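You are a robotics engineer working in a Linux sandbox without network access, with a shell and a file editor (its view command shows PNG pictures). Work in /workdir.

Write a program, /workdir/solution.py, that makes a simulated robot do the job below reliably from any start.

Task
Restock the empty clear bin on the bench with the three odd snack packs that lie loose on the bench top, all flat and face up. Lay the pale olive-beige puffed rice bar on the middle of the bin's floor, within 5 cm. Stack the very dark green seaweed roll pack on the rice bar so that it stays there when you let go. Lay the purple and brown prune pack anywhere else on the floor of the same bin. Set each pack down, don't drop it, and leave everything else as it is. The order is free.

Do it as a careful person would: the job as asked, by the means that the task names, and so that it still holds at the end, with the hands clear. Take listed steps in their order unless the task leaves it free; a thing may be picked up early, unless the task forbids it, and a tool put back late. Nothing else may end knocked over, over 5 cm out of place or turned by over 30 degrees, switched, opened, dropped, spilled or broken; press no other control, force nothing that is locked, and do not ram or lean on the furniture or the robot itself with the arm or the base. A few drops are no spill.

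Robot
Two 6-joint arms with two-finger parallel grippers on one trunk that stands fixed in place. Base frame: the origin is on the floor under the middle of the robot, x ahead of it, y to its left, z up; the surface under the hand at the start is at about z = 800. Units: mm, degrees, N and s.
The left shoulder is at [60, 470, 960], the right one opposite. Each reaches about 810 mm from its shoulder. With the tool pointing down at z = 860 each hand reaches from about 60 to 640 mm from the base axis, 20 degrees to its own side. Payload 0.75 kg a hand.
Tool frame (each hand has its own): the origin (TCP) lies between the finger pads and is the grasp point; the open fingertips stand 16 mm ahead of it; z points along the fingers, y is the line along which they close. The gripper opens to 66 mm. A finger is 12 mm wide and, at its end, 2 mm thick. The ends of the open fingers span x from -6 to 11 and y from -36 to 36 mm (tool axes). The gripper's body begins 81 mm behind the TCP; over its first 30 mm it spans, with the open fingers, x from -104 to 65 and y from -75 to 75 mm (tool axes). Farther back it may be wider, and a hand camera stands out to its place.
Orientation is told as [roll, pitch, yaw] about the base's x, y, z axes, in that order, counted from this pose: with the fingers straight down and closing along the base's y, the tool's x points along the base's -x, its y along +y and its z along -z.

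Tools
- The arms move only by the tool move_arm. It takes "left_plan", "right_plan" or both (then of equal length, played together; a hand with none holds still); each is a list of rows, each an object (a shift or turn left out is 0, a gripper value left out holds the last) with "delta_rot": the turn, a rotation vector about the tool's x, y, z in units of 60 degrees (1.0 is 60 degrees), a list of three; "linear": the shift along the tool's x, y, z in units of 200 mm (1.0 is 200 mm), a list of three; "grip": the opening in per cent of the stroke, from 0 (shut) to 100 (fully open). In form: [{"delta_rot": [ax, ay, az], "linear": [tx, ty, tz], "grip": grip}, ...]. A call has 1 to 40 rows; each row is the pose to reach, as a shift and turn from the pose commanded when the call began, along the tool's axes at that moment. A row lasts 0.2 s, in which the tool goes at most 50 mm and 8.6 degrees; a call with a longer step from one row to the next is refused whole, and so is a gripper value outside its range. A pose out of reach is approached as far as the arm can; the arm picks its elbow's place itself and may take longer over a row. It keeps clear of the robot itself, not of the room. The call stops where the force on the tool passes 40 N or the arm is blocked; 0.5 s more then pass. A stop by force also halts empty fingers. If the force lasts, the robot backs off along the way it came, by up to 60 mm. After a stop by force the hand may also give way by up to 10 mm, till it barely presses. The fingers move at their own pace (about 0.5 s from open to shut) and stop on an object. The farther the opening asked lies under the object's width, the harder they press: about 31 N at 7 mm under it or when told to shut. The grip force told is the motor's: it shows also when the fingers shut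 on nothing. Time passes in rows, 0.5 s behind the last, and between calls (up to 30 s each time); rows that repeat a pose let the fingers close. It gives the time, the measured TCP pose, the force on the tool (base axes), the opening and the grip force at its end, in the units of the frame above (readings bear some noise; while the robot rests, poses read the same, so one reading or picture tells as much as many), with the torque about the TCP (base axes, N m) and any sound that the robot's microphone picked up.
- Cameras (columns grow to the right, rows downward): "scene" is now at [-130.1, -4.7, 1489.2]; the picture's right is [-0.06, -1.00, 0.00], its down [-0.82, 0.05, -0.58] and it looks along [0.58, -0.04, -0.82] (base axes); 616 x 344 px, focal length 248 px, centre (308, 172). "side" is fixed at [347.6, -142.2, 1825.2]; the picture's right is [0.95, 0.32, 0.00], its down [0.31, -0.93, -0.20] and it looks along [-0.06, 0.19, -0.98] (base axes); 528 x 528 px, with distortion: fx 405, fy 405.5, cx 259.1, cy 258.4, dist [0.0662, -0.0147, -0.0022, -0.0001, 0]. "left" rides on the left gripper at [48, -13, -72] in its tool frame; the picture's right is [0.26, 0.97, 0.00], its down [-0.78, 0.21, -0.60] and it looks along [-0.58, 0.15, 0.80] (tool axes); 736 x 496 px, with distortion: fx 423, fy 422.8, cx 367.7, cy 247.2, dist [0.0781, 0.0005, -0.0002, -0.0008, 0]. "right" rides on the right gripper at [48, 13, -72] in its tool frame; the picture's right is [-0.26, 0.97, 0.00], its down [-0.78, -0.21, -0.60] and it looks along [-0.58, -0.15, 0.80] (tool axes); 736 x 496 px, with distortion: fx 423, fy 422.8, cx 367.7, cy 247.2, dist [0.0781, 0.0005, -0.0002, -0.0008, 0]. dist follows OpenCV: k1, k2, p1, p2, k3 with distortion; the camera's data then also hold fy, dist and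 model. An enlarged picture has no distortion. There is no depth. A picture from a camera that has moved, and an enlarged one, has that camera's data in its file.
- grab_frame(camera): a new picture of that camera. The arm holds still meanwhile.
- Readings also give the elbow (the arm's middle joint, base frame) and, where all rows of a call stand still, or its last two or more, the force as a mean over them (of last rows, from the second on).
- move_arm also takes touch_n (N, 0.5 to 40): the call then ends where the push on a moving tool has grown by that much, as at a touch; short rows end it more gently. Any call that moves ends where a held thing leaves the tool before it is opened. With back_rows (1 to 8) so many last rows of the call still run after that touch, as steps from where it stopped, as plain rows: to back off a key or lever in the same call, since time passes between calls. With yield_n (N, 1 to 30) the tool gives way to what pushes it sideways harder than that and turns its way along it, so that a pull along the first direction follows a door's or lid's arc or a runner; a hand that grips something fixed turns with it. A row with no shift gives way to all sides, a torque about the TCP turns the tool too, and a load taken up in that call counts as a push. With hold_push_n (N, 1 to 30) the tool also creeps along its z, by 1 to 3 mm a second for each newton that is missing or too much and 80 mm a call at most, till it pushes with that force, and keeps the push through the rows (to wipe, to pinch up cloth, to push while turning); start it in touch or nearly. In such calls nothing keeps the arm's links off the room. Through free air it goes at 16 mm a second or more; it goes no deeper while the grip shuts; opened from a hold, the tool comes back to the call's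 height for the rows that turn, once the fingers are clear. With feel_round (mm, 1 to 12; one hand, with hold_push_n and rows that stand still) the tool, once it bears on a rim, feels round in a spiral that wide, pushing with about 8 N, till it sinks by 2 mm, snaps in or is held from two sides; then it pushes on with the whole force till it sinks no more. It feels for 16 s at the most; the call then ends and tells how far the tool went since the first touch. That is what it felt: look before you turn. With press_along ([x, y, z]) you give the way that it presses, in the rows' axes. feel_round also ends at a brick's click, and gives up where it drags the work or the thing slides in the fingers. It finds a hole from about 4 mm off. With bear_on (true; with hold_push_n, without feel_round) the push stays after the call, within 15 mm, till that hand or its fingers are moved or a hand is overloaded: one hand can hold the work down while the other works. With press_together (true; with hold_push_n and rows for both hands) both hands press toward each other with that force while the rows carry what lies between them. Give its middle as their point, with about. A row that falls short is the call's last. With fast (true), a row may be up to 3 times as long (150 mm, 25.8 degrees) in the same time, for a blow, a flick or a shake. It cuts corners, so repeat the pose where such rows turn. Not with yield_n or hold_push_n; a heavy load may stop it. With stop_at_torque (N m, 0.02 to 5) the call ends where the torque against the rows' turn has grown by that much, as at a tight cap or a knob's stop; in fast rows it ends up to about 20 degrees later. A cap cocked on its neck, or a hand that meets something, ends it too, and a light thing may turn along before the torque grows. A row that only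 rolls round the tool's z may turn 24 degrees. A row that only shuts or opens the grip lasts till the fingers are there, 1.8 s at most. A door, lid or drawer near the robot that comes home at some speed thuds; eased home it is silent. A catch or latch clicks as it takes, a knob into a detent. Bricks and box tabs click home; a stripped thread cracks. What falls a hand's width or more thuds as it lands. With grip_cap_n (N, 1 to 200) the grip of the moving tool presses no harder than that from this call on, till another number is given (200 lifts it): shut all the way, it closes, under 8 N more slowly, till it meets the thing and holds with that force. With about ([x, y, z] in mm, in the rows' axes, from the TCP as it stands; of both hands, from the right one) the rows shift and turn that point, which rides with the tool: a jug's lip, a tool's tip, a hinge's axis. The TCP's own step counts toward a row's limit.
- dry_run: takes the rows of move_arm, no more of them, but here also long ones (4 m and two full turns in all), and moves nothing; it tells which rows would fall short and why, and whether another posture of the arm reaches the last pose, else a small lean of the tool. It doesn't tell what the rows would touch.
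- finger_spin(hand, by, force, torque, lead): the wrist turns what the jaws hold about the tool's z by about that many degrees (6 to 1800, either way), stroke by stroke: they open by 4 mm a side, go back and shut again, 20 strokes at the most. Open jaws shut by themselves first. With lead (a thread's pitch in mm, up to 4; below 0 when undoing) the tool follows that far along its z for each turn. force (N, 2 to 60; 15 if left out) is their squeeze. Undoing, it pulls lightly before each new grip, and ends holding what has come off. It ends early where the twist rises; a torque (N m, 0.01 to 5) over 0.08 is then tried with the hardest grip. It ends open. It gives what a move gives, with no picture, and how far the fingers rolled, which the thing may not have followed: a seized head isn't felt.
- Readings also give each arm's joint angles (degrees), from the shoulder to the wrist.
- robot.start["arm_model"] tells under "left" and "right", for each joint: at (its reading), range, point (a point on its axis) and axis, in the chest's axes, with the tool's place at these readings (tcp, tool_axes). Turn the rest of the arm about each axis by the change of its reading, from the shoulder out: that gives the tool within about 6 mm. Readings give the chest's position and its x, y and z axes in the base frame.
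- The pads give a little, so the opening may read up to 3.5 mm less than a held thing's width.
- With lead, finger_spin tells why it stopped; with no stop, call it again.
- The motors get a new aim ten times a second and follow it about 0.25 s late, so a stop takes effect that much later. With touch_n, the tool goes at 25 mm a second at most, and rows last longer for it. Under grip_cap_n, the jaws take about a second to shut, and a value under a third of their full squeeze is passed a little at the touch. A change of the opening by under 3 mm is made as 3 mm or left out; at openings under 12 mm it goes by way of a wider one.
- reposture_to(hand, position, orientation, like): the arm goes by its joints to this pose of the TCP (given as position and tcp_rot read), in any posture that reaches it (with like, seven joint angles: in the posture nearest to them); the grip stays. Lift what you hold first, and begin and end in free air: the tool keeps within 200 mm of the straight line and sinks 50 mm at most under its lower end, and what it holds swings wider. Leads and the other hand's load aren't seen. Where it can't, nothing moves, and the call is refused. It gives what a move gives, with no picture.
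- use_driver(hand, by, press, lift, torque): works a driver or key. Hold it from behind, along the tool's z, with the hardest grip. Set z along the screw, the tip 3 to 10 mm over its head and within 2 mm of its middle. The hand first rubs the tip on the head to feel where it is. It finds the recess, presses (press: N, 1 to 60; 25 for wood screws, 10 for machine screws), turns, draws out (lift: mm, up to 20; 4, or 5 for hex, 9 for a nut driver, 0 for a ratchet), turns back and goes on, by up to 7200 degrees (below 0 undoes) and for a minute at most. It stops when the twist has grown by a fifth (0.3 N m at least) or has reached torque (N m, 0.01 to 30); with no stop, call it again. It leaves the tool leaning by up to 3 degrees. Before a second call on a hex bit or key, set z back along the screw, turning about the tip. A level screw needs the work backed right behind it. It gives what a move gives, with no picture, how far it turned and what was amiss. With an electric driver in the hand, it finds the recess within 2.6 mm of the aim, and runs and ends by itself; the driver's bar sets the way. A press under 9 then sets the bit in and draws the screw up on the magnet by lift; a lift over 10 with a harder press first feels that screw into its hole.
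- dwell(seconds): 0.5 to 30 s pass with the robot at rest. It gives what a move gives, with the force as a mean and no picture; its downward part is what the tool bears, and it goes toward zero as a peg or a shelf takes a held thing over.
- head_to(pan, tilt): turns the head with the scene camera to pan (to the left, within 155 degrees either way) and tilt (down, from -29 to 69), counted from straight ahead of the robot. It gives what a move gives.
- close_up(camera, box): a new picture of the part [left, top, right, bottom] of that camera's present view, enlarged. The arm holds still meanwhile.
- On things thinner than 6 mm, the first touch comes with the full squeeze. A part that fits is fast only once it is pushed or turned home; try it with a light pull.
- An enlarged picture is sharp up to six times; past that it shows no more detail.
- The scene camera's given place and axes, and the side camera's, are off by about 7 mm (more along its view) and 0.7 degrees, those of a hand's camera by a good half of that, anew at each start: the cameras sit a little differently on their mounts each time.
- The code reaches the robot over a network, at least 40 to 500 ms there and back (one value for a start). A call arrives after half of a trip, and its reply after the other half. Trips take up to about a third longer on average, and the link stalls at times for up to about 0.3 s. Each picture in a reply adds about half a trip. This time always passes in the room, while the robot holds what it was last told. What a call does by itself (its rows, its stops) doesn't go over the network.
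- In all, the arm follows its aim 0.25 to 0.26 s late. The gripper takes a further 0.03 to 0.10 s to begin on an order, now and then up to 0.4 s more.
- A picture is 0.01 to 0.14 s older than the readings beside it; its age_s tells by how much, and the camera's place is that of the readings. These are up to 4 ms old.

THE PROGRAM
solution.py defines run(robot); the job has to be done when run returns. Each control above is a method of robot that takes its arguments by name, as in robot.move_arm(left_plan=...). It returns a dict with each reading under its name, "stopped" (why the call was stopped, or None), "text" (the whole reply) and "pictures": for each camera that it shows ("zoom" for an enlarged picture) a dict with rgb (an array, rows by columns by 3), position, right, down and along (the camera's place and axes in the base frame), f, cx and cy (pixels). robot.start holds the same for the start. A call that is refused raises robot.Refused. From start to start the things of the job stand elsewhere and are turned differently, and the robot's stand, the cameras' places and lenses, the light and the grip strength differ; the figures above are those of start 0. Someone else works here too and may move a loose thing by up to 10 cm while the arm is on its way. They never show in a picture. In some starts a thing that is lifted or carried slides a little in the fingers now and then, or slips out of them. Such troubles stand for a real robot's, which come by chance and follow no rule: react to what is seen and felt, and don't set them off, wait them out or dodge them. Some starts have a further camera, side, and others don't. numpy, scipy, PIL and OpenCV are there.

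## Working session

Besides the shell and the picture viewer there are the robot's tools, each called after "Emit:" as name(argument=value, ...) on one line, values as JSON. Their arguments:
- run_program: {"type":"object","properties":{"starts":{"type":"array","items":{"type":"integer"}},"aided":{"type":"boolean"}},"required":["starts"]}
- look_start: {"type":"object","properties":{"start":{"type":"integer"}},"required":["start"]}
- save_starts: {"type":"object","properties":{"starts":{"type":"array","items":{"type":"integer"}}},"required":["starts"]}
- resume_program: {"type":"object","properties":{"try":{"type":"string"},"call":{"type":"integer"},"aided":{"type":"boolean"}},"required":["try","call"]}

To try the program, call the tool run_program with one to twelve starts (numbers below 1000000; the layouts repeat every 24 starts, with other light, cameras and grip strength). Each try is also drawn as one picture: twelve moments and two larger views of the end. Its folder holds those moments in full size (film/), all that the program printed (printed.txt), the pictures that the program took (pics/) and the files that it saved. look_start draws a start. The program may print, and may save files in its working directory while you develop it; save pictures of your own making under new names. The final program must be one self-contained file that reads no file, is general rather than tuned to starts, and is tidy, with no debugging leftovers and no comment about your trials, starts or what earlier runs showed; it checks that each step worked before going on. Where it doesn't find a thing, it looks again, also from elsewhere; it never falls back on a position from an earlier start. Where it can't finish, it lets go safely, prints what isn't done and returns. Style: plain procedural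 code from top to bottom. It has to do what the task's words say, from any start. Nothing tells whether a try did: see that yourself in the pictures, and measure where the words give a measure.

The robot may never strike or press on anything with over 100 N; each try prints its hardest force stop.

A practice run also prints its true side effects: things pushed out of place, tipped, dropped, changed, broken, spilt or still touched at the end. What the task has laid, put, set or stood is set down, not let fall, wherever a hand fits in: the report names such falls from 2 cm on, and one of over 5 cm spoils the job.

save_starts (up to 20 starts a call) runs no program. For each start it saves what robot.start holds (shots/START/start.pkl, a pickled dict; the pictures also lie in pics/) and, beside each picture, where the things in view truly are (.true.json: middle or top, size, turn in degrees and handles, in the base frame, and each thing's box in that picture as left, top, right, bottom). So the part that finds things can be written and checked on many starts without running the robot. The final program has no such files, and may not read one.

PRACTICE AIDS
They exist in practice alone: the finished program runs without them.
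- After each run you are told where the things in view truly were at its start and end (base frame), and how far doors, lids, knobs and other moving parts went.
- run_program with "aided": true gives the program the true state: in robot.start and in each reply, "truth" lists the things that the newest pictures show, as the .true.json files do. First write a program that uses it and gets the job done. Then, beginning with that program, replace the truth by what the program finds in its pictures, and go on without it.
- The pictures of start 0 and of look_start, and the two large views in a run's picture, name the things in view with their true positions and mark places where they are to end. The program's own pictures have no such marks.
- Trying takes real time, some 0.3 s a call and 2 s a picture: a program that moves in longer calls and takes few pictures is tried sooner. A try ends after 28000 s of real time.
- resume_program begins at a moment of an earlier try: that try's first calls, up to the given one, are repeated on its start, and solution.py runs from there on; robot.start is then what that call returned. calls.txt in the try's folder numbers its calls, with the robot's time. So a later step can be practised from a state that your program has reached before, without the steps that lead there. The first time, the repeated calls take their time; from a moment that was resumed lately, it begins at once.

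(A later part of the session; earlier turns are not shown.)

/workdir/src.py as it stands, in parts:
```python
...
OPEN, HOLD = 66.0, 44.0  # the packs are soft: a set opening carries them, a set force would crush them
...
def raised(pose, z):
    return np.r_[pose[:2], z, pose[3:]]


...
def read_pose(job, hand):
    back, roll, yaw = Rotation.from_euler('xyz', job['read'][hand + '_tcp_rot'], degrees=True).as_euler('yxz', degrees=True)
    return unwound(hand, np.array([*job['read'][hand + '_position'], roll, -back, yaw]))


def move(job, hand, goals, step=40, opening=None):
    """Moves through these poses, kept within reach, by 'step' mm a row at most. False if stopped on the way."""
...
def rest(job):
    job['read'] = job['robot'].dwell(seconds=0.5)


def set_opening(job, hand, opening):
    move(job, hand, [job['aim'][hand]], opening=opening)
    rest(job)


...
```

```bash
cd /workdir && cat runs/010_start13/notes.txt; cat dev.py build.py mont.py; ls runs/010_start13
```

```text
6 bin 1.06 [418.2 72.2 175. ] T(419.0, 68.0, 175.0) #1
6 scene seaweed 0.67 1.00 1.00 dz 3 [ 481.8 -204.1 811. -72.9 1.6] T(480, -207, 811, -73) #2
6 scene prune 0.55 1.00 1.00 dz 4 [ 348.8 -181.7 811. -136.1 1.6] T(348, -184, 811, -136) #3
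6 scene rice 0.51 0.79 1.00 dz 4 [509.5 247.1 814. 5.9 4. ] T(512, 241, 814, 7) #4
6 packs {'seaweed': ([ 482., -204., 811., -73., 2.]), 'prune': ([ 349., -182., 811., -136., 2.]), 'rice': ([509., 247., 814., 6., 4.])} #5
6 TODO [('rice', 'middle'), ('prune', 'aside'), ('seaweed', 'stack')]
6 plan rice middle risk 0.61 1.01 0.58 ('left', 20, 180) [-12. -24.] 20 270
6 push ((0.36587182974846366), 'left', 20, 270, 45, -5)
20 close rice 0.56 0.79 0.76 eye 1.00 [ 2.1 -1.3 -0.7 -3.3 1.6] #6
24 close rice 0.50 0.80 0.88 eye 1.00 [ 3.9 -8.3 -6.2 -0. -1. ] #7
24 drift left [ 6. -9.6 -7. -3.3 0. ]
42 bin 1.08 [418.2 72.2 175. ] T(419.0, 68.0, 175.0) #8
42 scene seaweed 0.67 1.00 1.00 dz 3 [ 481.8 -204.1 811. -72.9 1.6] T(480, -207, 811, -73) #9
42 scene prune 0.55 1.00 1.00 dz 4 [ 348.8 -181.6 811. -136.2 1.6] T(348, -184, 811, -136) #10
42 scene rice 0.52 0.97 1.00 dz 14 [502.1 274.2 814. 4.9 8.5] T(508, 271, 811) #11
42 packs {'seaweed': ([ 482., -204., 811., -73., 2.]), 'prune': ([ 349., -182., 811., -136., 2.]), 'rice': ([502., 274., 814., 5., 8.])} #12
42 TODO [('rice', 'middle'), ('prune', 'aside'), ('seaweed', 'stack')]
42 plan rice middle risk 0.1 0.49 0.04 ('left', 0, 0) [-12. -24.] 0 105
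49 close rice 0.63 1.00 0.68 eye 1.00 [ 1. 8.1 6.3 -1.2 -3.7] #13
52 close rice 0.56 0.98 0.69 eye 1.00 [-1.7 -0.9 -0.7 0.1 -0. ] #14
56 close rice 0.50 0.94 0.72 eye 1.00 [-0.3 -1.1 -0.8 -0.2 -0.3] #15
56 drift left [ 4.9 -3.6 -2.2 -4.6 0. ]
59 at grasp [-1.2 -0.5 -1.9 0.2 -0.1 0.1] [5.5, -2.6, 3.6]
61 shut 44.2 0.7
62 held rice 0.76 0.54 like 0.64 [-1.1 -0.9 -3.3] [-6. -0. 0.] 44.2 T(508, 271, 812) #16
66 held rice 0.57 0.72 like 0.63 [-6.7 1. 4.6] [-3. 5. -2.] 44.0 T(504, 272, 953) #17
71 held rice 0.35 0.81 like 0.80 [-4.3 0.3 3.6] [-1. 5. -0.] 44.0 T(437, 101, 973) #18
71 bin 1.02 [418.2 73.8 176. ] T(419.0, 68.0, 175.0) #19
76 held rice 0.50 0.76 like 0.79 [-1.5 0.3 2.5] [ 0. 3. -0.] 44.0 T(437, 100, 864) #20
79 down [ 0. -1.4 -0.9 0.1 0.1 -0.2] [2.9, -2.8, 5.1]
88 bin 1.09 [418.2 72.2 175. ] T(419.0, 68.0, 175.0) #21
88 scene seaweed 0.67 1.00 1.00 dz 2 [ 481.8 -204.1 811. -73. 1.6] T(480, -207, 811, -73) #22
88 scene prune 0.55 1.00 1.00 dz 4 [ 348.8 -181.7 811. -136.1 1.6] T(348, -184, 811, -136) #23
88 scene rice 0.57 1.00 1.00 dz 10 [434.5 102.4 818. 99.3 4.2] T(435, 98, 816) #24
88 packs {'seaweed': ([ 482., -204., 811., -73., 2.]), 'prune': ([ 349., -182., 811., -136., 2.]), 'rice': ([435., 102., 818., 99., 4.])} #25
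88 TODO [('prune', 'aside'), ('seaweed', 'stack')]
88 plan prune aside risk 0.18 0.18 0.0 ('right', 10, 180) [60. 12.] 10 270
95 close prune 0.44 0.94 0.51 eye 1.00 [ -6.8 -13.6 -0.1 1.1 0.2] #26
98 close prune 0.46 1.00 0.69 eye 1.00 [ 4.4 1.5 -2.3 -0.9 1.1] #27
104 close prune 0.46 0.94 0.72 eye 1.00 [ 2.9 0.5 -0.2 -0.3 0.6] #28
104 drift right [ 0.4 -11.6 -2.5 -0.1 0. ]
109 at grasp [ 1.6 1.1 1.1 0. 0.6 -0.2] [-1.4, -2.7, 5.1]
111 shut 44.2 0.2
112 held prune 0.75 0.53 like 0.71 [-0.7 -0. -3. ] [1. 6. 1.] 44.2 T(347, -183, 809) #29
116 held prune 0.82 0.50 like 0.75 [1.5 0.2 0. ] [-1. -1. 1.] 44.0 T(346, -188, 952) #30
120 held prune 0.88 0.47 like 0.65 [ 3.7 0.2 -2.4] [ 1. 4. -1.] 44.0 T(349, 48, 967) #31
120 bin 0.95 [418.2 72.2 175. ] T(419.0, 68.0, 175.0) #32
120 scene rice 0.52 0.75 1.00 dz 7 [425.8 100.9 818. 96.7 7.3] T(435, 98, 816) #33
120 plan prune aside risk 0.23 0.23 0.0 ('right', 10, 180) [ 84. -24.] 30 300
126 held prune 0.88 0.49 like 0.71 [-0.5 -0.3 0.7] [-2. -1. 0.] 44.0 T(329, 102, 964) #34
126 bin 1.0 [418.2 73.8 176. ] T(419.0, 68.0, 175.0) #35
126 scene rice 0.27 0.62 1.00 dz -6 [422.1 96.4 818. 97.9 0.9] T(435, 98, 816) #36
131 held prune 0.67 0.44 like 0.72 [ 2.7 0.1 -0.9] [-1. 3. 0.] 44.0 T(331, 106, 855) #37
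138 down [-0.5 0.4 -0. -0.2 0.3 0. ] [4.4, 6.5, 3.5]
149 bin 1.05 [418.2 72.2 175. ] T(419.0, 68.0, 175.0) #38
149 scene seaweed 0.67 1.00 1.00 dz 2 [ 481.9 -204. 811. -73.1 1.3] T(480, -207, 811, -73) #39
149 scene prune 0.60 0.91 1.00 dz 7 [325.5 112.7 815. -66. 2.7] T(328, 109, 813) #40
149 scene rice 0.57 1.00 1.00 dz 10 [434.5 102.5 818. 99.4 4.2] T(435, 98, 816) #41
149 packs {'seaweed': ([ 482., -204., 811., -73., 1.]), 'prune': ([325., 113., 815., -66., 3.]), 'rice': ([435., 102., 818., 99., 4.])} #42
149 TODO [('seaweed', 'stack')]
149 plan seaweed stack risk 0.14 0.15 0.05 ('right', 30, 0) [-14. -32.] 30 255
157 close rice 0.39 1.00 0.53 eye 1.00 [ 1.5 -10.9 -4.3 2.8 -2.5] #43
161 close rice 0.45 0.80 0.82 eye 1.00 [ 1.5 5.8 -0.3 -2.7 0.6] #44
166 close rice 0.42 0.75 0.84 eye 1.00 [ 1.4 0.4 -0.6 -0.2 0.9] #45
166 drift right [ 4.7 -16.3 -7.6 -0.2 0. ]
176 close seaweed 0.56 1.00 0.63 eye 1.00 [-11.3 6.3 5.9 1.2 1.7] #46
181 close seaweed 0.41 1.00 0.72 eye 1.00 [ 2.2 -2.7 -0.9 -0.5 0.5] #47
187 close seaweed 0.38 0.96 0.78 eye 1.00 [ 2.5 -4.5 -0.7 -0.2 0.6] #48
187 drift right [ -1.9 -17.2 -3.4 0.3 0. ]
191 at grasp [ 0.8 -0.7 -0. 0.2 0.3 0.6] [11.4, 13.2, 8.3]
193 STOP right stopped in row 1 (right hand): the held thing left the tool; the commanded pose is now the measured one [ 477. -218. 818. -1. 30. -72.] [-5.5, -3.3, 0.4]
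194 shut 42.4 0.8
195 held seaweed 0.60 0.59 like 0.59 [-4.5 -0.3 0.6] [ 1. 4. -0.] 42.4 T(478, -208, 810) #49
199 held seaweed 0.69 0.66 like 0.73 [ 2. -1.5 4.2] [3. 6. 3.] 42.4 T(477, -211, 951) #50
205 held seaweed 0.49 0.60 like 0.50 [2.9 0.4 2.5] [ 1. 1. -2.] 42.4 T(428, 87, 972) #51
212 bin 1.05 [418.2 72.2 175. ] T(419.0, 68.0, 175.0) #52
212 scene seaweed 0.48 0.97 1.00 dz 18 [402.3 74.1 815. 81.8 18.8] T(396, 69, 822) #53
212 scene prune 0.57 0.96 0.99 dz 7 [326.1 113. 815. -66.1 1.3] T(328, 109, 813) #54
212 scene rice 0.45 1.00 0.68 dz 8 [432.3 100.9 818. 99. 2.9] T(433, 96, 815) #55
212 packs {'seaweed': ([392., 73., 828., 82., 19.]), 'prune': ([326., 113., 815., -66., 1.]), 'rice': ([432., 101., 818., 99., 3.])} #56
212 TODO [('seaweed', 'stack')]
212 plan seaweed stack risk 0.07 0.07 0.02 ('left', 10, 180) [-12. -30.] 10 270
221 close rice 0.39 0.71 0.66 eye 1.00 [-3.6 -0.9 4.5 -0.8 -0.3] #57
224 close rice 0.32 0.64 0.66 eye 1.00 [ 0. -4.2 0. -0.3 0.6] #58
235 close seaweed 0.40 0.86 0.62 eye 1.00 [ 2.8 5. -9.8 -0.2 -3.4] #59
238 close seaweed 0.38 1.00 0.82 eye 1.00 [ -2.9 -11.3 -4.1 0.3 -0.7] #60
242 close seaweed 0.34 0.78 0.66 eye 1.00 [ 2.6 7.8 -3.8 0.2 -8.5] #61
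242 drift left [ 7.4 -2.1 -19.8 -4.4 0. ]
250 at grasp [ 0.5 -2. 3.6 0.7 0.3 -0.1] [-3.9, 4.9, 6.9]
257 shut 44.2 0.8
258 held seaweed 0.37 0.68 like 0.71 [-2.3 0.1 5.4] [-6. 18. -7.] 44.2 T(400, 66, 822) #62
262 held seaweed 0.22 0.54 like 0.78 [-0.9 0.6 -5.4] [-3. 10. -7.] 44.0 T(398, 71, 952) #63
270 held seaweed 0.03 0.50 like 0.11 [-2.4 0.2 -1.4] [-0. -0. 1.] 44.0 T(400, 95, 829) #64
275 bin 1.05 [418.2 72.2 175. ] T(419.0, 68.0, 175.0) #65
275 scene seaweed 0.51 0.85 1.00 dz 11 [413.5 100.6 815. 142. 14. ] T(400, 95, 829) #66
275 scene prune 0.57 0.94 0.96 dz 8 [323.7 114.6 815. -65.8 1.9] T(325, 111, 813) #67
275 scene rice 0.43 0.85 0.50 dz 4 [428.8 115.4 818. 88.4 5.8] T(427, 110, 816) #68
275 packs {'seaweed': ([399., 98., 833., 142., 14.]), 'prune': ([324., 115., 815., -66., 2.]), 'rice': ([429., 115., 818., 88., 6.])} #69
275 TODO [('rice', 'middle'), ('seaweed', 'stack')]
275 plan rice middle risk 6.93 7.62 5.44 ('left', 10, 180) [ 12. -24.] 10 150
275 push None
275 bin 1.06 [418.2 72.2 175. ] T(419.0, 68.0, 175.0) #70
275 scene seaweed 0.51 0.87 1.00 dz 11 [413.6 100.5 815. 142.1 14. ] T(400, 95, 829) #71
275 scene prune 0.57 0.94 0.96 dz 7 [323.8 114.6 815. -65.6 1.8] T(325, 111, 813) #72
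275 scene rice 0.43 0.80 0.51 dz 3 [428.9 115.6 818. 88.4 5.8] T(427, 110, 816) #73
275 packs {'seaweed': ([399., 98., 833., 142., 14.]), 'prune': ([324., 115., 815., -66., 2.]), 'rice': ([429., 116., 818., 88., 6.])} #74
275 TODO [('rice', 'middle'), ('seaweed', 'stack')]
275 plan rice middle risk 6.91 7.59 5.44 ('left', 10, 180) [ 12. -24.] 10 150
275 push None
275 bin 1.05 [418.2 72.2 175. ] T(419.0, 68.0, 175.0) #75
275 scene seaweed 0.51 0.87 1.00 dz 11 [413.6 100.4 815. 142.1 14.2] T(400, 95, 829) #76
275 scene prune 0.57 0.94 0.96 dz 8 [323.7 114.6 815. -65.7 1.7] T(325, 111, 813) #77
275 scene rice 0.43 0.80 0.51 dz 3 [428.8 115.5 818. 88.4 5.8] T(427, 110, 816) #78
275 packs {'seaweed': ([399., 98., 833., 142., 14.]), 'prune': ([324., 115., 815., -66., 2.]), 'rice': ([429., 116., 818., 88., 6.])} #79
275 TODO [('rice', 'middle'), ('seaweed', 'stack')]
275 plan rice middle risk 6.89 7.58 5.44 ('left', 10, 180) [ 12. -24.] 10 150
275 push None


np.set_printoptions(suppress=True, linewidth=200, precision=2)
_n = [0]
def true_of(reply):
    th = {}
    for t in reply.get('truth', []):
        if t['name'] == 'egg yolk cake bin' and 'top' in t: th['bin'] = (t['top'][0], t['top'][1], t.get('yaw', 0) + 90)
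        for k in ('rice', 'seaweed', 'prune'):
            if k in t['name']: th[k] = tuple(int(v) for v in (*t['centre'], *([t['yaw']] if 'yaw' in t else [])))
    return th
def note(job, *words, pic=None, truth=None, clutter=None):
    tail = ''
    if truth and 'truth' in job['read']: tail = 'T' + str(true_of(job['read']).get(truth))
    if pic:
        cam, name, pose = pic
        im = (255 * (cam['rgb'][..., ::-1] / 255.) ** 0.7).astype(np.uint8)
        pts = bin_wires()[0] if name == 'bin' else pack_outline(name, 5 if words[0] == 'held' else 0)[0][:, 0]
        for u in project(cam, pts @ pose[0].T + pose[1]): cv2.circle(im, np.int32(np.clip(u, -1e4, 1e4).round()), 1 if name == 'bin' else 2, (0, 0, 255), -1)
        _n[0] += 1; tail += f' #{_n[0]}'
        cv2.putText(im, f'{_n[0]} {words[0]}', (5, im.shape[0] - 8), 0, 0.9, (0, 255, 255), 2)
        cv2.imwrite(f'n{_n[0]:03d}.jpg', im)
    if clutter:
        _n[0] += 1; tail += f' #{_n[0]}'
        im = clutter['rgb'][..., ::-1].copy(); H = (job['clutter'] < 0).sum(2)
        for i, j in zip(*np.nonzero(H)):
            if i % 2 == 0 and j % 2 == 0: cv2.circle(im, np.int32(project(clutter, CLUTTER_CORNER + CLUTTER_CELL * [i, j, 0]).round()), 1, (255 - 36 * int(H[i, j]), 0, 36 * int(H[i, j])), -1)
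        cv2.imwrite(f'n{_n[0]:03d}.jpg', im)
    line = ' '.join(map(str, (round(job['read']['t']), *words, tail))).replace('array', '').replace('np.float64', '').replace('np.int64', '')
    open('notes.txt', 'a').write(' '.join(line.split()) + '\n')
import sys,re
out=''
for f in sys.argv[1:]:
    s=open(f).read(); s=re.sub(r'^from (vis|plan|act) import \*\n','',s,flags=re.M); out+=s+'\n'
open('solution.py','w').write(out)
import sys,cv2,numpy as np
def mont(files,out,cols=3,scale=1.0,labels=None):
    ims=[cv2.imread(f) for f in files]
    ims=[cv2.resize(i,None,fx=scale,fy=scale,interpolation=cv2.INTER_AREA) for i in ims]
    h=max(i.shape[0] for i in ims);w=max(i.shape[1] for i in ims)
    rows=(len(ims)+cols-1)//cols
    M=np.zeros((rows*h,cols*w,3),np.uint8)
    for k,i in enumerate(ims):
        cv2.putText(i,labels[k] if labels else files[k][-24:],(3,12),0,0.4,(0,255,255),1)
        M[k//cols*h:k//cols*h+i.shape[0],k%cols*w:k%cols*w+i.shape[1]]=i
    cv2.imwrite(out,M)
if __name__=='__main__':
    mont(sys.argv[4:],sys.argv[1],int(sys.argv[2]),float(sys.argv[3]))
calls.txt
film
film.png
n001.jpg
n002.jpg
n003.jpg
n004.jpg
n005.jpg
n006.jpg
n007.jpg
n008.jpg
n009.jpg
n010.jpg
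n011.jpg
n012.jpg
n013.jpg
n014.jpg
n015.jpg
n016.jpg
n017.jpg
n018.jpg
n019.jpg
n020.jpg
n021.jpg
n022.jpg
n023.jpg
n024.jpg
n025.jpg
n026.jpg
n027.jpg
n028.jpg
n029.jpg
n030.jpg
n031.jpg
n032.jpg
n033.jpg
n034.jpg
n035.jpg
n036.jpg
n037.jpg
n038.jpg
n039.jpg
n040.jpg
n041.jpg
n042.jpg
n043.jpg
n044.jpg
n045.jpg
n046.jpg
n047.jpg
n048.jpg
n049.jpg
n050.jpg
n051.jpg
n052.jpg
n053.jpg
n054.jpg
n055.jpg
n056.jpg
n057.jpg
n058.jpg
n059.jpg
n060.jpg
n061.jpg
n062.jpg
n063.jpg
n064.jpg
n065.jpg
n066.jpg
n067.jpg
n068.jpg
n069.jpg
n070.jpg
n071.jpg
n072.jpg
n073.jpg
n074.jpg
n075.jpg
n076.jpg
n077.jpg
n078.jpg
n079.jpg
notes.txt
pics
printed.txt
solution.py
```

```bash
cd /workdir && sed -n 312,628p src.py
```

```text
        score = (in_main + in_mark) / (0.75 * shown + 0.25 * (main | mark).sum()) - 0.6 * in_ring / (ring_shown + 20)
        if score.max() > best[0]:
            row, column = np.unravel_index(score.argmax(), score.shape)
            best = float(score.max()), np.array([xs[column + 22], ys[row + 22], middle[2], yaw, 0])
    return best


def line_maps(cam):
    """How much each pixel looks like a thin dark line on a plain ground, for twelve directions."""
    light = tones(cam, 0.5)[..., 0]
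    x, y = np.meshgrid(np.arange(-10, 11), np.arange(-10, 11))
    maps = []
    for angle in np.radians(np.arange(0, 180, 15)):
        along, across = x * np.cos(angle) + y * np.sin(angle), (y * np.cos(angle) - x * np.sin(angle)) / 1.4
        bell = np.exp(-0.5 * (across ** 2 + (along / 4) ** 2))
        kernel = (across ** 2 - (across ** 2 * bell).sum() / bell.sum()) * bell
        maps.append(cv2.filter2D(light, -1, kernel / bell.sum()))
    maps = np.array(maps)
    busy = cv2.GaussianBlur(np.abs(maps).mean(0), (0, 0), 6) + 2 * np.percentile(np.abs(maps), 40) + 1e-5
    return np.clip(maps / busy / 2, 0, 1)


def match_bin(cam, maps, middle, xs, ys, yaws):
    """For each yaw, the shift from 'middle' at which the bin's wires lie best on lines: (score, x, y, yaw), best first."""
    points, ahead, number = bin_wires()
    share = np.eye(number.max() + 1)[number] / np.bincount(number)
    places = middle + np.array([(x, y, 0) for x in xs for y in ys])
    found = []
    for yaw in yaws:
        world = places[:, None] + points @ turn('z', yaw).T
        pixels = project(cam, world)
        along = project(cam, world + ahead @ turn('z', yaw).T) - pixels
        way = np.int32(np.round(np.degrees(np.arctan2(along[..., 1], along[..., 0])) / 15)) % 12
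        column, row = np.int32(np.clip(pixels.round(), 0, np.array(maps.shape[:0:-1]) - 1)).transpose(2, 0, 1)
        score = np.sqrt(maps[way, row, column] @ share + 0.05) @ np.bincount(number) / len(number)
        found.append((score.max(), *places[score.argmax(), :2], yaw))
    return sorted(found, reverse=True)


def label_seen(cam, x, y, yaw):
    """How well the place of the front wall's label card stands out in colour from the bin's floor."""
    card = [[(-160, u, v) for u in range(-30, 31, 6)] for v in range(45, 85, 5)]
    floor = [[(u, v, 0) for u in range(-140, 141, 10)] for v in range(-90, 91, 10)]
    card, floor = [sample(tones(cam)[..., 2], project(cam, np.array(p) @ turn('z', yaw).T + [x, y, BENCH_Z]))
                   for p in (card, floor)]
    return np.clip(np.abs(card - np.median(floor)) / 0.15, 0, 1).mean()


def search_bin(cam, middle, half, yaws):
    """The best match of the clear bin, either way round, within 'half' of the place 'middle': its score and the bin."""
    maps, near, found = line_maps(cam), np.arange(-8, 8.1, 1.6), []
    wide = ndimage.maximum_filter(maps, (1, 5, 5))
    xs, ys = [np.arange(-h, h + 1, 7) for h in half]
    for flip in (0, 180):
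        for _, x, y, yaw in match_bin(cam, wide, np.r_[middle, BENCH_Z], xs, ys, yaws + flip)[:3]:
            for z in BENCH_Z + np.array([-14, 0, 14]):
                start = along_ray(cam, np.array([x, y, BENCH_Z]), z)
                score, *place, turned = match_bin(cam, maps, start, near, near, yaw + np.arange(-2, 2.1, 0.5))[0]
                place = along_ray(cam, np.r_[place, z], BENCH_Z)[:2]
                found.append((score + 0.2 * label_seen(cam, *place, turned), *place, turned))
    return max(found)[0], np.array(max(found)[1:])


def clutter_map(job, cam):
    """For several heights, the distance to whatever else may stand that high on the bench.

    A column is taken as filled as far up as the camera sees no bench behind it. The green tray is known to be low."""
    grid = CLUTTER_CORNER + np.moveaxis(np.indices((100, 200, 7)), 0, -1) * CLUTTER_CELL
    pixels = project(cam, grid)
    colours = tones(cam, 1.5)
    colours -= bench_tone(sample(colours, pixels[20:60, 30:170, 0]).reshape(-1, 3))
    busy = np.uint8((np.hypot(colours[..., 1], colours[..., 2]) > 0.11) | (colours[..., 0] < -0.55))
    for name, pack in job['packs'].items():
        busy &= 1 - pack_silhouette(cam, name, pack, 7)
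    busy &= 1 - silhouette(cam, from_bin(job, bin_wires()[0]), 2)
    busy = cv2.morphologyEx(busy, cv2.MORPH_CLOSE, np.ones((15, 15)))
    filled = np.cumprod(sample(busy, pixels.reshape(100, -1, 2)).reshape(100, 200, 7) > 0.5, 2) > 0
    job['bench'] = ndimage.distance_transform_edt(~filled[..., 0]) * CLUTTER_CELL[0]
    filled &= (np.cumsum(~filled[..., 0], 0) > 15)[..., None]
    green = ndimage.binary_opening(sample(colours[..., 1], pixels[..., 0, :]) < -0.3, iterations=1)
    if green.any():
        tray = cv2.fillConvexPoly(np.zeros(green.shape, np.uint8), cv2.convexHull(cv2.findNonZero(np.uint8(green))), 1)
        filled[ndimage.binary_dilation(tray, iterations=4), 2:] = False
    filled[-1] = True
    return np.dstack([ndimage.distance_transform_edt(~f) - ndimage.distance_transform_edt(f)
                      for f in np.moveaxis(filled, 2, 0)]) * CLUTTER_CELL[0]


def clutter_cells(job, points):
    cells = np.int32(np.floor((points - CLUTTER_CORNER) / CLUTTER_CELL + [0.5, 0.5, 0]))
    return tuple(np.moveaxis(np.clip(cells, 0, np.array(job['clutter'].shape) - 1), -1, 0))


# Planning

def pull_in(hand, places, axes, extra=0):
    """The nearest places at the same height that the tool reaches."""
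    wrist = places - WRIST * axes[:, 2] - SHOULDER[hand]
    out = np.linalg.norm(wrist[..., :2], axis=-1, keepdims=True)
    limit = np.sqrt(np.maximum((REACH + extra) ** 2 - wrist[..., 2:] ** 2, 200.0 ** 2))
    return places + wrist * [1, 1, 0] * (np.clip(out, 160, limit) / out - 1)


def within_reach(hand, places, axes):
    """Whether the arm gets there with its wrist joints well inside their ranges and clear of the trunk."""
    wrist = places - WRIST * axes[:, 2] - SHOULDER[hand]
    out, span = np.linalg.norm(wrist[:, :2], axis=1), np.linalg.norm(wrist, axis=1)
    slope = np.arctan2(wrist[:, 2], out) - np.arccos(np.minimum((span ** 2 + 300 ** 2 - 306 ** 2) / (600 * span), 1))
    forearm = np.c_[wrist[:, :2] * (np.cos(slope) / out)[:, None], np.sin(slope)]
    hinge = np.cross(forearm, axes[:, 2])
    bend = np.degrees(np.arccos(np.clip(forearm @ axes[:, 2], -1, 1)))
    twist = np.degrees(np.arccos(hinge @ axes[:, 1] / (np.linalg.norm(hinge, axis=1) + 1e-9)))
    yaw = np.degrees(np.arctan2(-axes[0, 1], axes[1, 1]))
    return ((span <= REACH) & (out > 180) & (wrist[:, 0] > 80) & (bend > 25) & (bend < 118) & (twist < 155)
            & (np.abs(wrap(yaw - bearing(hand, places))) < 150))


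def grasp_offset(name, lean):
    """From a lying pack's middle to the TCP, for a tool yaw of zero."""
    angle = np.radians(lean)
    back = 16 + (TIP_GAP + 5 * abs(np.sin(angle)) - PACK_SIZE[name][2] / 2) / np.cos(angle)
    return np.array([2 - back * np.sin(angle), 0, back * np.cos(angle)])


def grasp_pose(hand, name, pack, lean, turned, ahead=0):
    """The hand's pose at a pack, turned from its long axis and shifted along the tool's own heading."""
    yaw = pack[3] + turned
    return unwound(hand, np.r_[pack[:3] + turn('z', yaw) @ (grasp_offset(name, lean) + [ahead, 0, 0]), 0, lean, yaw])


def room(job, hand, places, axes, way, others, load=()):
    """The room that the hand and its load have at these TCP places, and on the way there from the direction 'way'."""
    result = np.full(len(places), -99.0)
    ok = within_reach(hand, places, axes)
    if ok.any():
        shape = np.float32([*(job['hull'][hand] @ axes.T), *load])
        inside = in_bin(job, places[ok])
        gaps = []
        for back in (90, 45, 0):
            points = np.float32(pull_in(hand, places[ok] + back * way, axes))[:, None] + shape[shape[:, 2] < 160 - back]
            gaps.append(gap_to_box(points, job['bin'], BIN_HALF, wall_top, np.where(inside, -1, 1)[:, None]) - 2)
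            if not inside.all():
                gaps.append(job['clutter'][clutter_cells(job, points)].min(-1) * 0.7 + 6)
        result[ok] = np.min(gaps + [gap_to_pack(points, pack) + 6 for pack in others], axis=0)
    return result


def risk(gap):
    return np.exp(-np.maximum(gap, -40) / 8)


def other_packs(job, name):
    """The packs that are in the way of this one; what lies under it is not."""
    own = job['packs'].get(name)
    return [pack for other, pack in job['packs'].items() if other != name and (own is None or pack[2] > own[2] - 8)]


def pose_risk(job, hand, name, pose):
    axes = tool_axes(pose)
    return risk(room(job, hand, pose[None, :3], axes, -axes[:, 2], other_packs(job, name))[0] + 5)


def pick_options(job, name, pack):
    """The ways to take a pack, as (risk, hand, lean, turn)."""
    options = [(pose_risk(job, hand, name, grasp_pose(hand, name, pack, lean, turned)) + 0.0008 * abs(lean - 5),
                hand, lean, turned) for hand, lean, turned in itertools.product(SHOULDER, LEANS, (0, 180))]
    return sorted(option for option in options if option[0] < 100)


def lay_options(job, name, picks, spots, others):
    """For each tool yaw (TURNS from the bin's) and spot: the least risk of taking the pack and laying it there, and how."""
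    least = np.full((len(TURNS), len(spots)), 1e3)
    how = np.zeros(least.shape + (2,), int)
    for hand, lean in itertools.product({pick[1] for pick in picks}, LEANS):
        cost, k = min((pick[0] + 0.0002 * (pick[2] - lean) ** 2 + 0.001 * max(abs(pick[2] - lean) - 20, 0) ** 2, k)
                      for k, pick in enumerate(picks) if pick[1] == hand)
        for j, yaw in enumerate(job['bin'][2] + TURNS):
            offset = turn('z', yaw) @ grasp_offset(name, lean)
            axes, load = tool_axes([0, 0, 0, 0, lean, yaw]), pack_rim(np.r_[-offset, yaw])
            total = cost + risk(room(job, hand, spots + offset, axes, UP, others, load))
            how[j, total < least[j]] = k, lean
            least[j] = np.minimum(least[j], total)
    return least, how


def floor_spots(job, name, half):
    grid = [(x, y, 0) for x in range(-half[0], half[0] + 1, 12) for y in range(-half[1], half[1] + 1, 12)]
    return from_bin(job, grid) + UP * (FLOOR_Z - BENCH_Z + PACK_SIZE[name][2] / 2)


def crossing_cost(yaws, yaw):
    return 0.04 * np.sin(np.radians(yaws - yaw)) ** 2


def later_risk(job, spots):
    """For each yaw and spot of the rice bar, the risk that is left for stacking on it and for the prune pack."""
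    total, yaws = np.zeros((len(TURNS), len(spots))), job['bin'][2] + TURNS
    picks = {name: [(min(pick[0], 0.2), *pick[1:]) for pick in pick_options(job, name, job['packs'][name])]
             for name in ('seaweed', 'prune') if name in job['packs']}
    if picks.get('seaweed'):
        least = lay_options(job, 'seaweed', picks['seaweed'], spots + STACK_RISE * UP, [])[0]
        total += [(least + crossing_cost(yaws, yaw)[:, None]).min(0) for yaw in yaws]
    if picks.get('prune'):
        free = floor_spots(job, 'prune', (120, 72))
        least = lay_options(job, 'prune', picks['prune'], free, [])[0]
        j, k = np.nonzero(least < least.min() + 1)
        shape = [*pack_rim(np.zeros(4)), (0, 38, 0), (0, -38, 0)]
        points = np.float32([shape @ turn('z', yaw).T for yaw in yaws])[j] + np.float32(free[k])[:, None]
        total += [[(least[j, k] + risk(gap_to_pack(points, np.r_[spot, yaw]) + 6)).min() for spot in spots] for yaw in yaws]
    return total


def plan_lay(job, name, goal, picks):
    """The safest way to get a pack to its goal ('middle', 'stack' or 'aside'): its pick, and its spot, lean and yaw."""
    others, yaws = [pack for other, pack in job['packs'].items() if other != name], job['bin'][2] + TURNS
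    if goal == 'middle':
        spots = floor_spots(job, name, (24, 24))
        spots = spots[np.linalg.norm(bin_local(job, spots), axis=1) < 28]
        extra = later_risk(job, spots) + 0.0001 * (bin_local(job, spots) ** 2).sum(1)
    elif goal == 'stack':
        rice = job['packs']['rice']
        spots, others = rice[None, :3] + STACK_RISE * UP, [pack for pack in others if pack is not rice]
        extra = crossing_cost(yaws, rice[3])[:, None]
    else:
        spots, extra = floor_spots(job, name, (120, 72)), 0
    least, how = lay_options(job, name, picks, spots, others)
    j, k = np.unravel_index((least + extra).argmin(), least.shape)
    yaw = yaws[j]
    if goal == 'stack' and abs(wrap(2 * (rice[3] - yaw))) < 16:
        yaw += wrap(2 * (rice[3] - yaw)) / 2
    note(job, 'plan', name, goal, 'risk', least[j, k].round(2), (least + extra).min().round(2), np.round(picks[how[j, k, 0]][0], 2), picks[how[j, k, 0]][1:], bin_local(job, spots[k]).round(), how[j, k, 1], TURNS[j])
    return {'risk': least[j, k], 'pick': picks[how[j, k, 0]], 'spot': spots[k], 'lean': how[j, k, 1], 'yaw': yaw}


def plan_push(job, name):
    """The safest way to slide a pack to where the hand fits round it: (risk, hand, lean, turn, start, end), or None."""
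    pack, options = job['packs'][name], []
    for heading, distance in itertools.product((0, 90, 180, 270), (40, 65)):
        after = pack + np.r_[turn('z', pack[3] + heading)[:, 0] * distance, 0, 0]
        inside = in_bin(job, pack)
        gaps = [gap_to_box(pack_rim(after), job['bin'], BIN_HALF, np.inf, -1 if inside else 1)]
        gaps += [gap_between(after, other) for other in other_packs(job, name)]
        picks = pick_options(job, name, after)
        if not picks or min(gaps) < 8 or not (inside or job['bench'][clutter_cells(job, after[:3])[:2]] > 35):
            continue
        behind = PACK_HALF[heading % 180 // 90] + 16
        for hand, lean, sign in itertools.product(SHOULDER, LEANS, (1, -1)):
            turned, start, end = heading + 90 - 90 * sign, -sign * behind, sign * (distance - behind + 10)
            cost = sum(pose_risk(job, hand, name, grasp_pose(hand, name, pack, lean, turned, ahead)) for ahead in (start, end))
            cost += picks[0][0] + 0.001 * abs(lean) + 0.0003 * distance + (0.05 if heading % 180 == 0 else 0)
            options.append((cost, hand, lean, turned, start, end))
    return min(options, default=None)


# Moving

def read_pose(job, hand):
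    back, roll, yaw = Rotation.from_euler('xyz', job['read'][hand + '_tcp_rot'], degrees=True).as_euler('yxz', degrees=True)
    return unwound(hand, np.array([*job['read'][hand + '_position'], roll, -back, yaw]))


def move(job, hand, goals, step=40, opening=None):
    """Moves through these poses, kept within reach, by 'step' mm a row at most. False if stopped on the way."""
    poses, last = [job['aim'][hand]], job['aim'][hand]
    for goal in np.array(goals, float):
        count = max(np.linalg.norm(goal[:3] - last[:3]) / step, np.abs(goal[3:] - last[3:]).sum() / 7, 1)
        for pose in np.linspace(last, goal, int(np.ceil(count)) + 1)[1:]:
            pose = np.r_[pull_in(hand, pose[:3], tool_axes(pose), 8), pose[3:]]
            poses += list(np.linspace(poses[-1], pose, int(np.linalg.norm(pose[:3] - poses[-1][:3]) / 48) + 2)[1:])
        last = goal
    for first in range(0, len(poses) - 1, 40):
        part = poses[first:first + 41]
        axes = tool_axes(part[0])
        rows = [{'linear': list((pose[:3] - part[0][:3]) @ axes / 200),
                 'delta_rot': list(Rotation.from_matrix(axes.T @ tool_axes(pose)).as_rotvec(degrees=True) / 60),
                 **({} if opening is None else {'grip': 100 * opening / OPEN})} for pose in part[1:]]
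        job['read'] = job['robot'].move_arm(**{hand + '_plan': rows})
        job['aim'][hand] = part[-1]
        if job['read']['stopped'] or 'out of reach' in job['read']['text']:
            job['aim'][hand] = read_pose(job, hand)
            note(job, 'STOP', hand, job['read']['stopped'] or job['read']['text'][:300], job['aim'][hand].round(), job['read'][hand + '_ft_force'])
            return False
    return True


def settle(job, hand, goal, within=1.0, tries=5, step=12):
    """Leads the soft arm until its readings agree with the goal. False if it was stopped."""
    for _ in range(tries):
        error = goal - read_pose(job, hand)
        error[5] = wrap(error[5])
        if np.linalg.norm(error[:2]) < within and abs(error[2]) < 1.5 * within and np.abs(error[3:]).max() < 2 * within:
            break
        if not move(job, hand, [job['aim'][hand] + error], step):
            return False
    return True


def rest(job):
    job['read'] = job['robot'].dwell(seconds=0.5)


def set_opening(job, hand, opening):
    move(job, hand, [job['aim'][hand]], opening=opening)
    rest(job)


def rise(job, hand):
    """Straight up to the height for travelling, slowly at first."""
    for _ in range(3):
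        aim = job['aim'][hand]
        if aim[2] >= TRAVEL_Z - 1 or (move(job, hand, [raised(aim, min(aim[2] + 35, TRAVEL_Z))], 12)
                                      and move(job, hand, [raised(aim, TRAVEL_Z)], 30)):
            return True
    return False


def travel(job, hand, pose):
```

```bash
cd /workdir && R=runs/010_start13; python mont.py my/a.png 3 0.7 $R/n048.jpg $R/n049.jpg $R/n050.jpg $R/n051.jpg $R/n053.jpg $R/n061.jpg $R/n062.jpg $R/n063.jpg $R/n064.jpg; cat runs/010_start12/notes.txt | cut -c1-150
```

```text
7 bin 0.96 [413.4 -4.2 -0.5] T(400.0, 0.0, 0.0) #1
7 scene seaweed 0.63 1.00 1.00 dz 5 [ 444.9 -218.9 811. -40.9 2. ] T(433, -216, 811, -41) #2
7 scene prune 0.63 1.00 1.00 dz 4 [ 288.4 -320.2 811. -11.2 1.5] T(276, -318, 811, -11) #3
7 scene rice 0.65 1.00 1.00 dz 6 [331.5 221.9 814. 76.8 2.8] T(321, 228, 814, -105) #4
7 packs {'seaweed': ([ 445., -219., 811., -41., 2.]), 'prune': ([ 288., -320., 811., -11., 1.]), 'rice': ([331., 222., 814., 77., 3.])} #5
7 TODO [('rice', 'middle'), ('prune', 'aside'), ('seaweed', 'stack')]
7 plan rice middle risk 0.03 0.24 0.01 ('left', 20, 180) [-24. -12.] 20 300
24 close rice 0.61 0.96 0.66 eye 0.96 [-12.2 2.8 2.3 -1.4 -1.2] #6
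27 close rice 0.56 0.84 0.74 eye 0.96 [ 0.9 1.7 0.5 -0. -0.6] #7
32 close rice 0.47 0.96 0.79 eye 0.97 [ 1. 0.8 -0.9 0.7 0.3] #8
32 drift left [-10.3 5.3 1.8 -0.7 0. ]
37 at grasp [ 2.5 -0.3 0.8 0.4 0.1 -0.1] [2.5, -0.4, 6.2]
39 shut 44.0 0.7
40 held rice 0.73 0.66 like 0.59 [-4. 3.3 1.4] [-4. 3. -1.] 44.0 T(323, 227, 812) #9
44 held rice 0.73 0.66 like 0.83 [ 0.7 0.1 -0.1] [ 3. 0. -1.] 44.0 T(320, 231, 952) #10
48 held rice 0.62 0.78 like 0.83 [-0.9 0.7 1.2] [-1. 0. -1.] 44.0 T(376, -8, 967) #11
48 bin 0.98 [411.8 -4.2 -1. ] T(400.0, 0.0, 0.0) #12
53 held rice 0.63 0.76 like 0.72 [ 0.3 -0.4 -0.2] [-1. -1. 1.] 44.0 T(375, -11, 867) #13
58 down [ 0.1 -0.1 -1. -0.1 -0.1 0.1] [0.8, -0.4, 4.0]
67 bin 0.97 [411.8 -4.2 -0.5] T(400.0, 0.0, 0.0) #14
67 scene seaweed 0.63 1.00 1.00 dz 5 [ 445. -219. 811. -40.9 2. ] T(433, -216, 811, -41) #15
67 scene prune 0.63 1.00 1.00 dz 4 [ 288.4 -320.2 811. -11.2 1.4] T(276, -318, 811, -11) #16
67 scene rice 0.56 0.99 1.00 dz 3 [383.2 -13.4 818. -60.3 4.3] T(374, -11, 816) #17
67 packs {'seaweed': ([ 445., -219., 811., -41., 2.]), 'prune': ([ 288., -320., 811., -11., 1.]), 'rice': ([383., -13., 818., -60., 4.])} #18
67 TODO [('prune', 'aside'), ('seaweed', 'stack')]
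67 plan prune aside risk 0.05 0.05 0.01 ('right', 20, 0) [72. 24.] 20 45
74 close prune 0.54 1.00 0.56 eye 1.00 [-10.2 10. 4.2 3.7 -0.5] #19
77 close prune 0.54 1.00 0.66 eye 1.00 [-2.3 1. -1.1 0.6 0.1] #20
81 close prune 0.45 1.00 0.71 eye 1.00 [-1.5 -0.3 -0.8 0.2 -0.1] #21
81 drift right [-14.1 10.6 2.2 4.5 0. ]
84 at grasp [-0.4 1.4 1.6 0. 0.4 0.5] [0.1, 3.6, 6.1]
86 shut 44.0 0.5
87 held prune 0.94 0.53 like 0.66 [ 3.5 2. -2.5] [1. 1. 1.] 44.0 T(276, -317, 809) #22
92 held prune 0.94 0.47 like 0.73 [ 1.1 0.7 -0.7] [ 1. 1. -0.] 44.0 T(268, -317, 951) #23
96 held prune 0.91 0.47 like 0.77 [ 1.5 -0.5 -0.5] [-2. 1. 0.] 44.0 T(461, 12, 955) #24
96 bin 0.97 [411.8 -4.2 -0.5] T(400.0, 0.0, 0.0) #25
96 scene rice 0.57 0.99 1.00 dz 3 [383.1 -13.4 818. -60.2 4.6] T(374, -11, 816) #26
102 held prune 0.97 0.47 like 0.77 [ 1. -0.1 -0.1] [-0. -1. 0.] 44.0 T(477, 29, 852) #27
105 down [0.6 0.8 1.6 0. 0.3 0.1] [4.2, 4.8, 5.7]
114 bin 0.97 [411.8 -4.2 -0.5] T(400.0, 0.0, 0.0) #28
114 scene seaweed 0.63 1.00 1.00 dz 5 [ 444.9 -219. 811. -40.9 2. ] T(433, -216, 811, -41) #29
114 scene prune 0.56 0.91 1.00 dz 1 [484.1 21.7 815. 47.7 2.4] T(479, 29, 813) #30
114 scene rice 0.56 0.99 1.00 dz 2 [383.3 -13.4 818. -60.2 4.2] T(374, -11, 816) #31
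114 packs {'seaweed': ([ 445., -219., 811., -41., 2.]), 'prune': ([484., 22., 815., 48., 2.]), 'rice': ([383., -13., 818., -60., 4.])} #32
114 TODO [('seaweed', 'stack')]
114 plan seaweed stack risk 0.06 0.06 0.03 ('right', 10, 0) [-30. -9.] 10 315
122 close rice 0.56 0.98 0.63 eye 1.00 [ 6.5 1.2 -1.9 -2.3 0.3] #33
126 close rice 0.56 0.96 0.68 eye 1.00 [-1.9 -0.9 -0.4 0.8 1.4] #34
133 close rice 0.56 0.96 0.68 eye 1.00 [-0.4 -0.7 0. 0.1 0.2] #35
133 drift right [-10. 10.2 -0.2 3. 0. ]
140 close seaweed 0.61 1.00 0.66 eye 1.00 [ 2.6 -2.2 4.4 -0.1 -0.9] #36
143 close seaweed 0.57 1.00 0.68 eye 1.00 [-2.3 0.2 -1.2 0.2 0.1] #37
146 close seaweed 0.54 1.00 0.69 eye 1.00 [-1.3 -0.3 -1. 0.2 0.1] #38
146 drift right [-10.9 8. 2.1 3.4 0. ]
155 at grasp [ 1.2 -1. -0.4 0.2 0. -0.1] [-3.6, -2.7, 3.3]
157 shut 44.0 0.3
158 held seaweed 0.94 0.49 like 0.69 [ 1. 1. -2.8] [-0. -1. 1.] 44.0 T(433, -216, 809) #39
163 held seaweed 0.97 0.49 like 0.78 [1.8 0.3 0.7] [-0. -1. 1.] 44.0 T(429, -218, 945) #40
166 held seaweed 0.91 0.49 like 0.76 [-0.3 -0. 0.1] [-0. 0. -0.] 44.0 T(374, -19, 960) #41
166 bin 1.02 [411.8 -4.2 -0.5] T(400.0, 0.0, 0.0) #42
166 scene rice 0.56 1.00 1.00 dz 2 [383.2 -13.3 818. -60.1 4.3] T(374, -11, 816) #43
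172 held seaweed 0.94 0.50 like 0.74 [ 0. -0.1 0.2] [-0. -0. -0.] 44.0 T(377, -11, 880) #44
175 down [-0.7 0.1 -1.6 -0.1 0. -0.2] [4.1, 5.9, 4.6]
183 bin 0.97 [411.8 -4.2 -0.5] T(400.0, 0.0, 0.0) #45
183 scene seaweed 0.62 0.71 1.00 dz 14 [403. -14.9 815. -45.7 9.5] T(376, -11, 836) #46
183 scene prune 0.56 0.90 1.00 dz 1 [485.6 23.9 815. 45.1 3.7] T(479, 29, 813) #47
183 scene rice 0.29 0.00 0.65 dz -3 [306.7 8.3 818. -2.7 0.7] T(374, -11, 815) #48
183 scene rice 0.19 0.65 1.00 dz 2 [ 586. -386.4 814. 0.2 4.4] T(374, -11, 815) #49
183 scene rice 0.19 0.63 1.00 dz -5 [ 612. -386.4 814. 0.1 3.5] T(374, -11, 815) #50
183 packs {'seaweed': ([382., -14., 841., -46., 9.]), 'prune': ([486., 24., 815., 45., 4.]), 'rice': ([383., -13., 818., -60., 4.])} #51
183 TODO []
```

View /workdir/my/a.png

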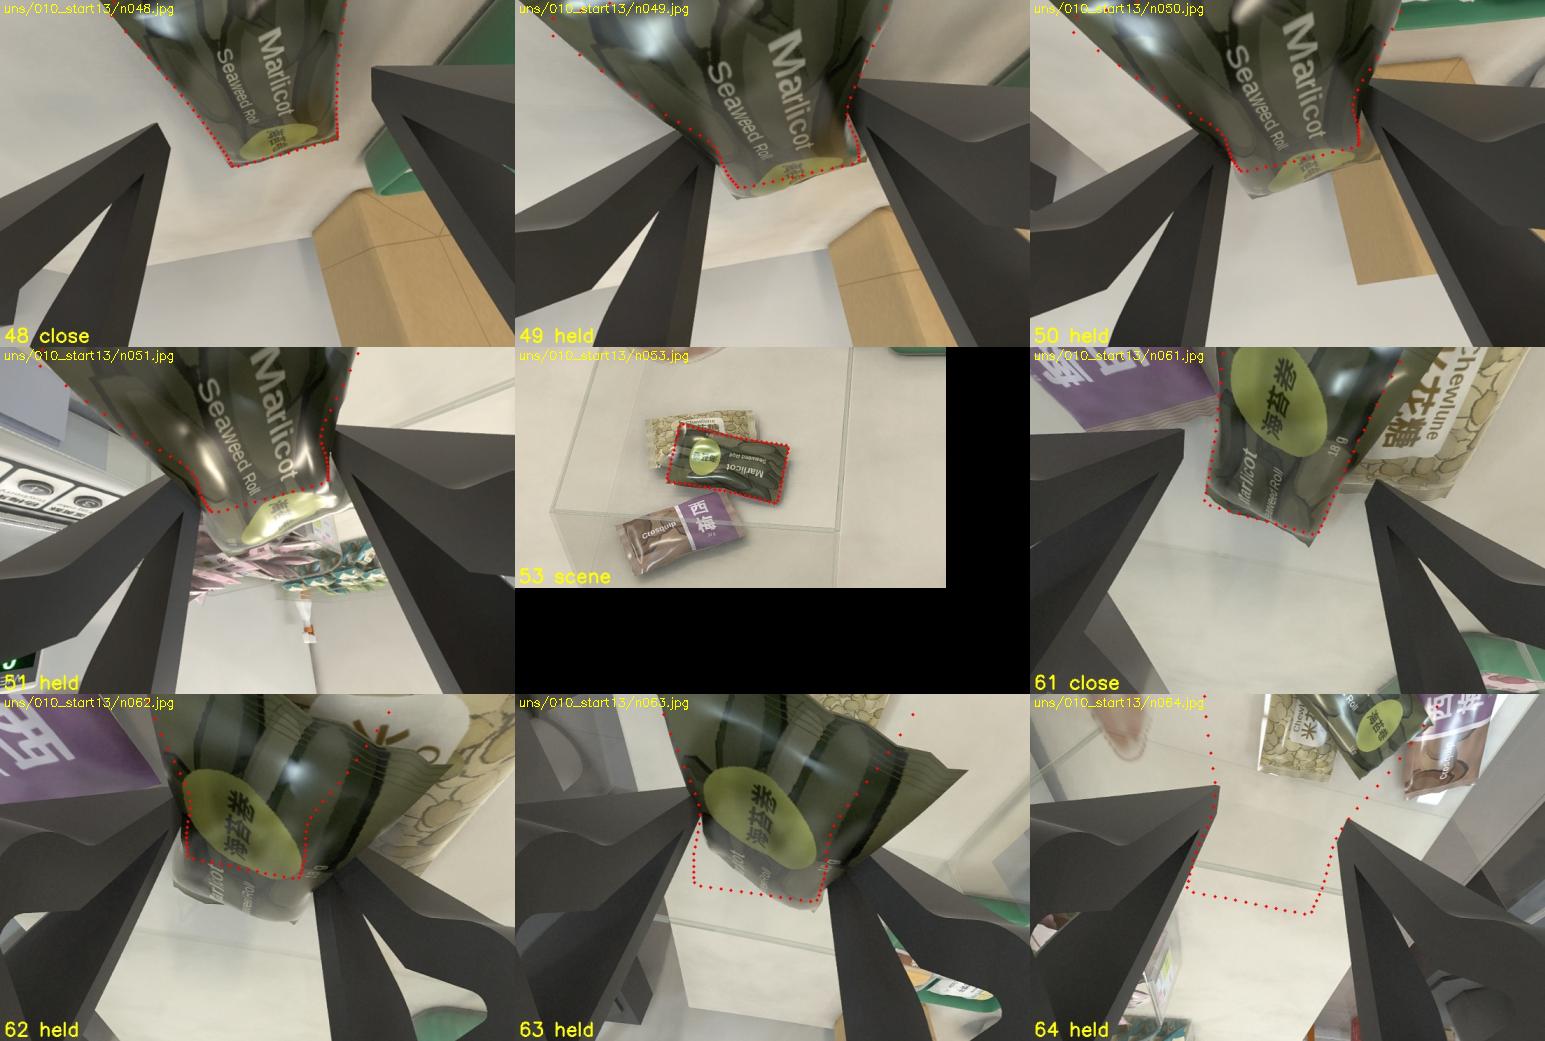

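```bash
cd /workdir && grep -n "grab_frame\|close_up" runs/010_start12/calls.txt | cut -c1-110 | awk 'NR>=4' | tr '\n' ';' | cut -c1-3000; echo; sed -n 40,52p runs/010_start12/calls.txt | cut -c1-200
```

```text
7:7 13.7 s close_up;8:8 14.3 s close_up;9:9 15.0 s close_up;13:13 23.8 s grab_frame;16:16 27.1 s grab_frame;21:21 31.7 s grab_frame;29:29 40.1 s grab_frame;33:33 44.5 s grab_frame;36:36 48.1 s grab_frame;37:37 48.5 s close_up;41:41 53.4 s grab_frame;50:50 67.0 s close_up;51:51 68.0 s close_up;52:52 68.4 s close_up;53:53 69.0 s close_up;54:54 69.5 s close_up;58:58 74.4 s grab_frame;61:61 77.4 s grab_frame;65:65 81.1 s grab_frame;71:71 87.6 s grab_frame;75:75 91.9 s grab_frame;78:78 96.2 s grab_frame;79:79 96.6 s close_up;80:80 97.7 s close_up;84:84 102.0 s grab_frame;92:92 113.8 s close_up;93:93 114.9 s close_up;94:94 115.3 s close_up;95:95 116.0 s close_up;96:96 116.6 s close_up;100:100 122.5 s grab_frame;104:104 126.5 s grab_frame;111:111 132.8 s grab_frame;117:117 139.8 s grab_frame;120:120 142.9 s grab_frame;124:124 146.6 s grab_frame;135:135 158.3 s grab_frame;139:139 162.8 s grab_frame;142:142 166.1 s grab_frame;143:143 166.5 s close_up;144:144 167.6 s close_up;148:148 171.8 s grab_frame;156:156 183.3 s close_up;157:157 184.4 s close_up;158:158 184.9 s close_up;159:159 185.5 s close_up;160:160 186.1 s close_up;161:161 186.7 s close_up;162:162 187.3 s close_up;

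40 53.2 s dwell
41 53.4 s grab_frame
42 55.0 s move_arm
43 57.0 s move_arm
44 57.8 s move_arm
45 59.3 s move_arm
46 60.5 s dwell
47 61.8 s move_arm
48 63.4 s move_arm
49 66.9 s move_arm
50 67.0 s close_up
51 68.0 s close_up
52 68.4 s close_up
```

```bash
cd /workdir && cat > exp_force.py <<'EOF'

def run(robot):
    job = {'robot': robot, 'read': robot.start, 'aim': {}}
    rest(job)
    hand = 'left' if job['read']['left_grip_width'] < 50 else 'right'
    job['aim'][hand] = read_pose(job, hand)
    ims = []
    def log(tag):
        f = []
        for _ in range(5):
            rest(job); f.append(job['read'][hand + '_finger_force'])
        print(tag, job['read'][hand + '_grip_width'], f)
    def pic():
        ims.append(cv2.resize(robot.grab_frame(camera=hand)['pictures'][hand]['rgb'][..., ::-1], None, fx=0.5, fy=0.5))
    log('44'); pic()
    for o in (40, 36):
        set_opening(job, hand, o); log(o); pic()
    move(job, hand, [raised(job['aim'][hand], job['aim'][hand][2] - 42)], 10)
    set_opening(job, hand, OPEN)
    move(job, hand, [raised(job['aim'][hand], job['aim'][hand][2] + 60)], 20); rest(job); pic()
    for o in (44, 36):
        set_opening(job, hand, o); log('empty %d' % o)
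    cv2.imwrite('m.png', np.hstack(ims))
EOF
python build.py src.py dev.py exp_force.py
```

```text
(no output)
```

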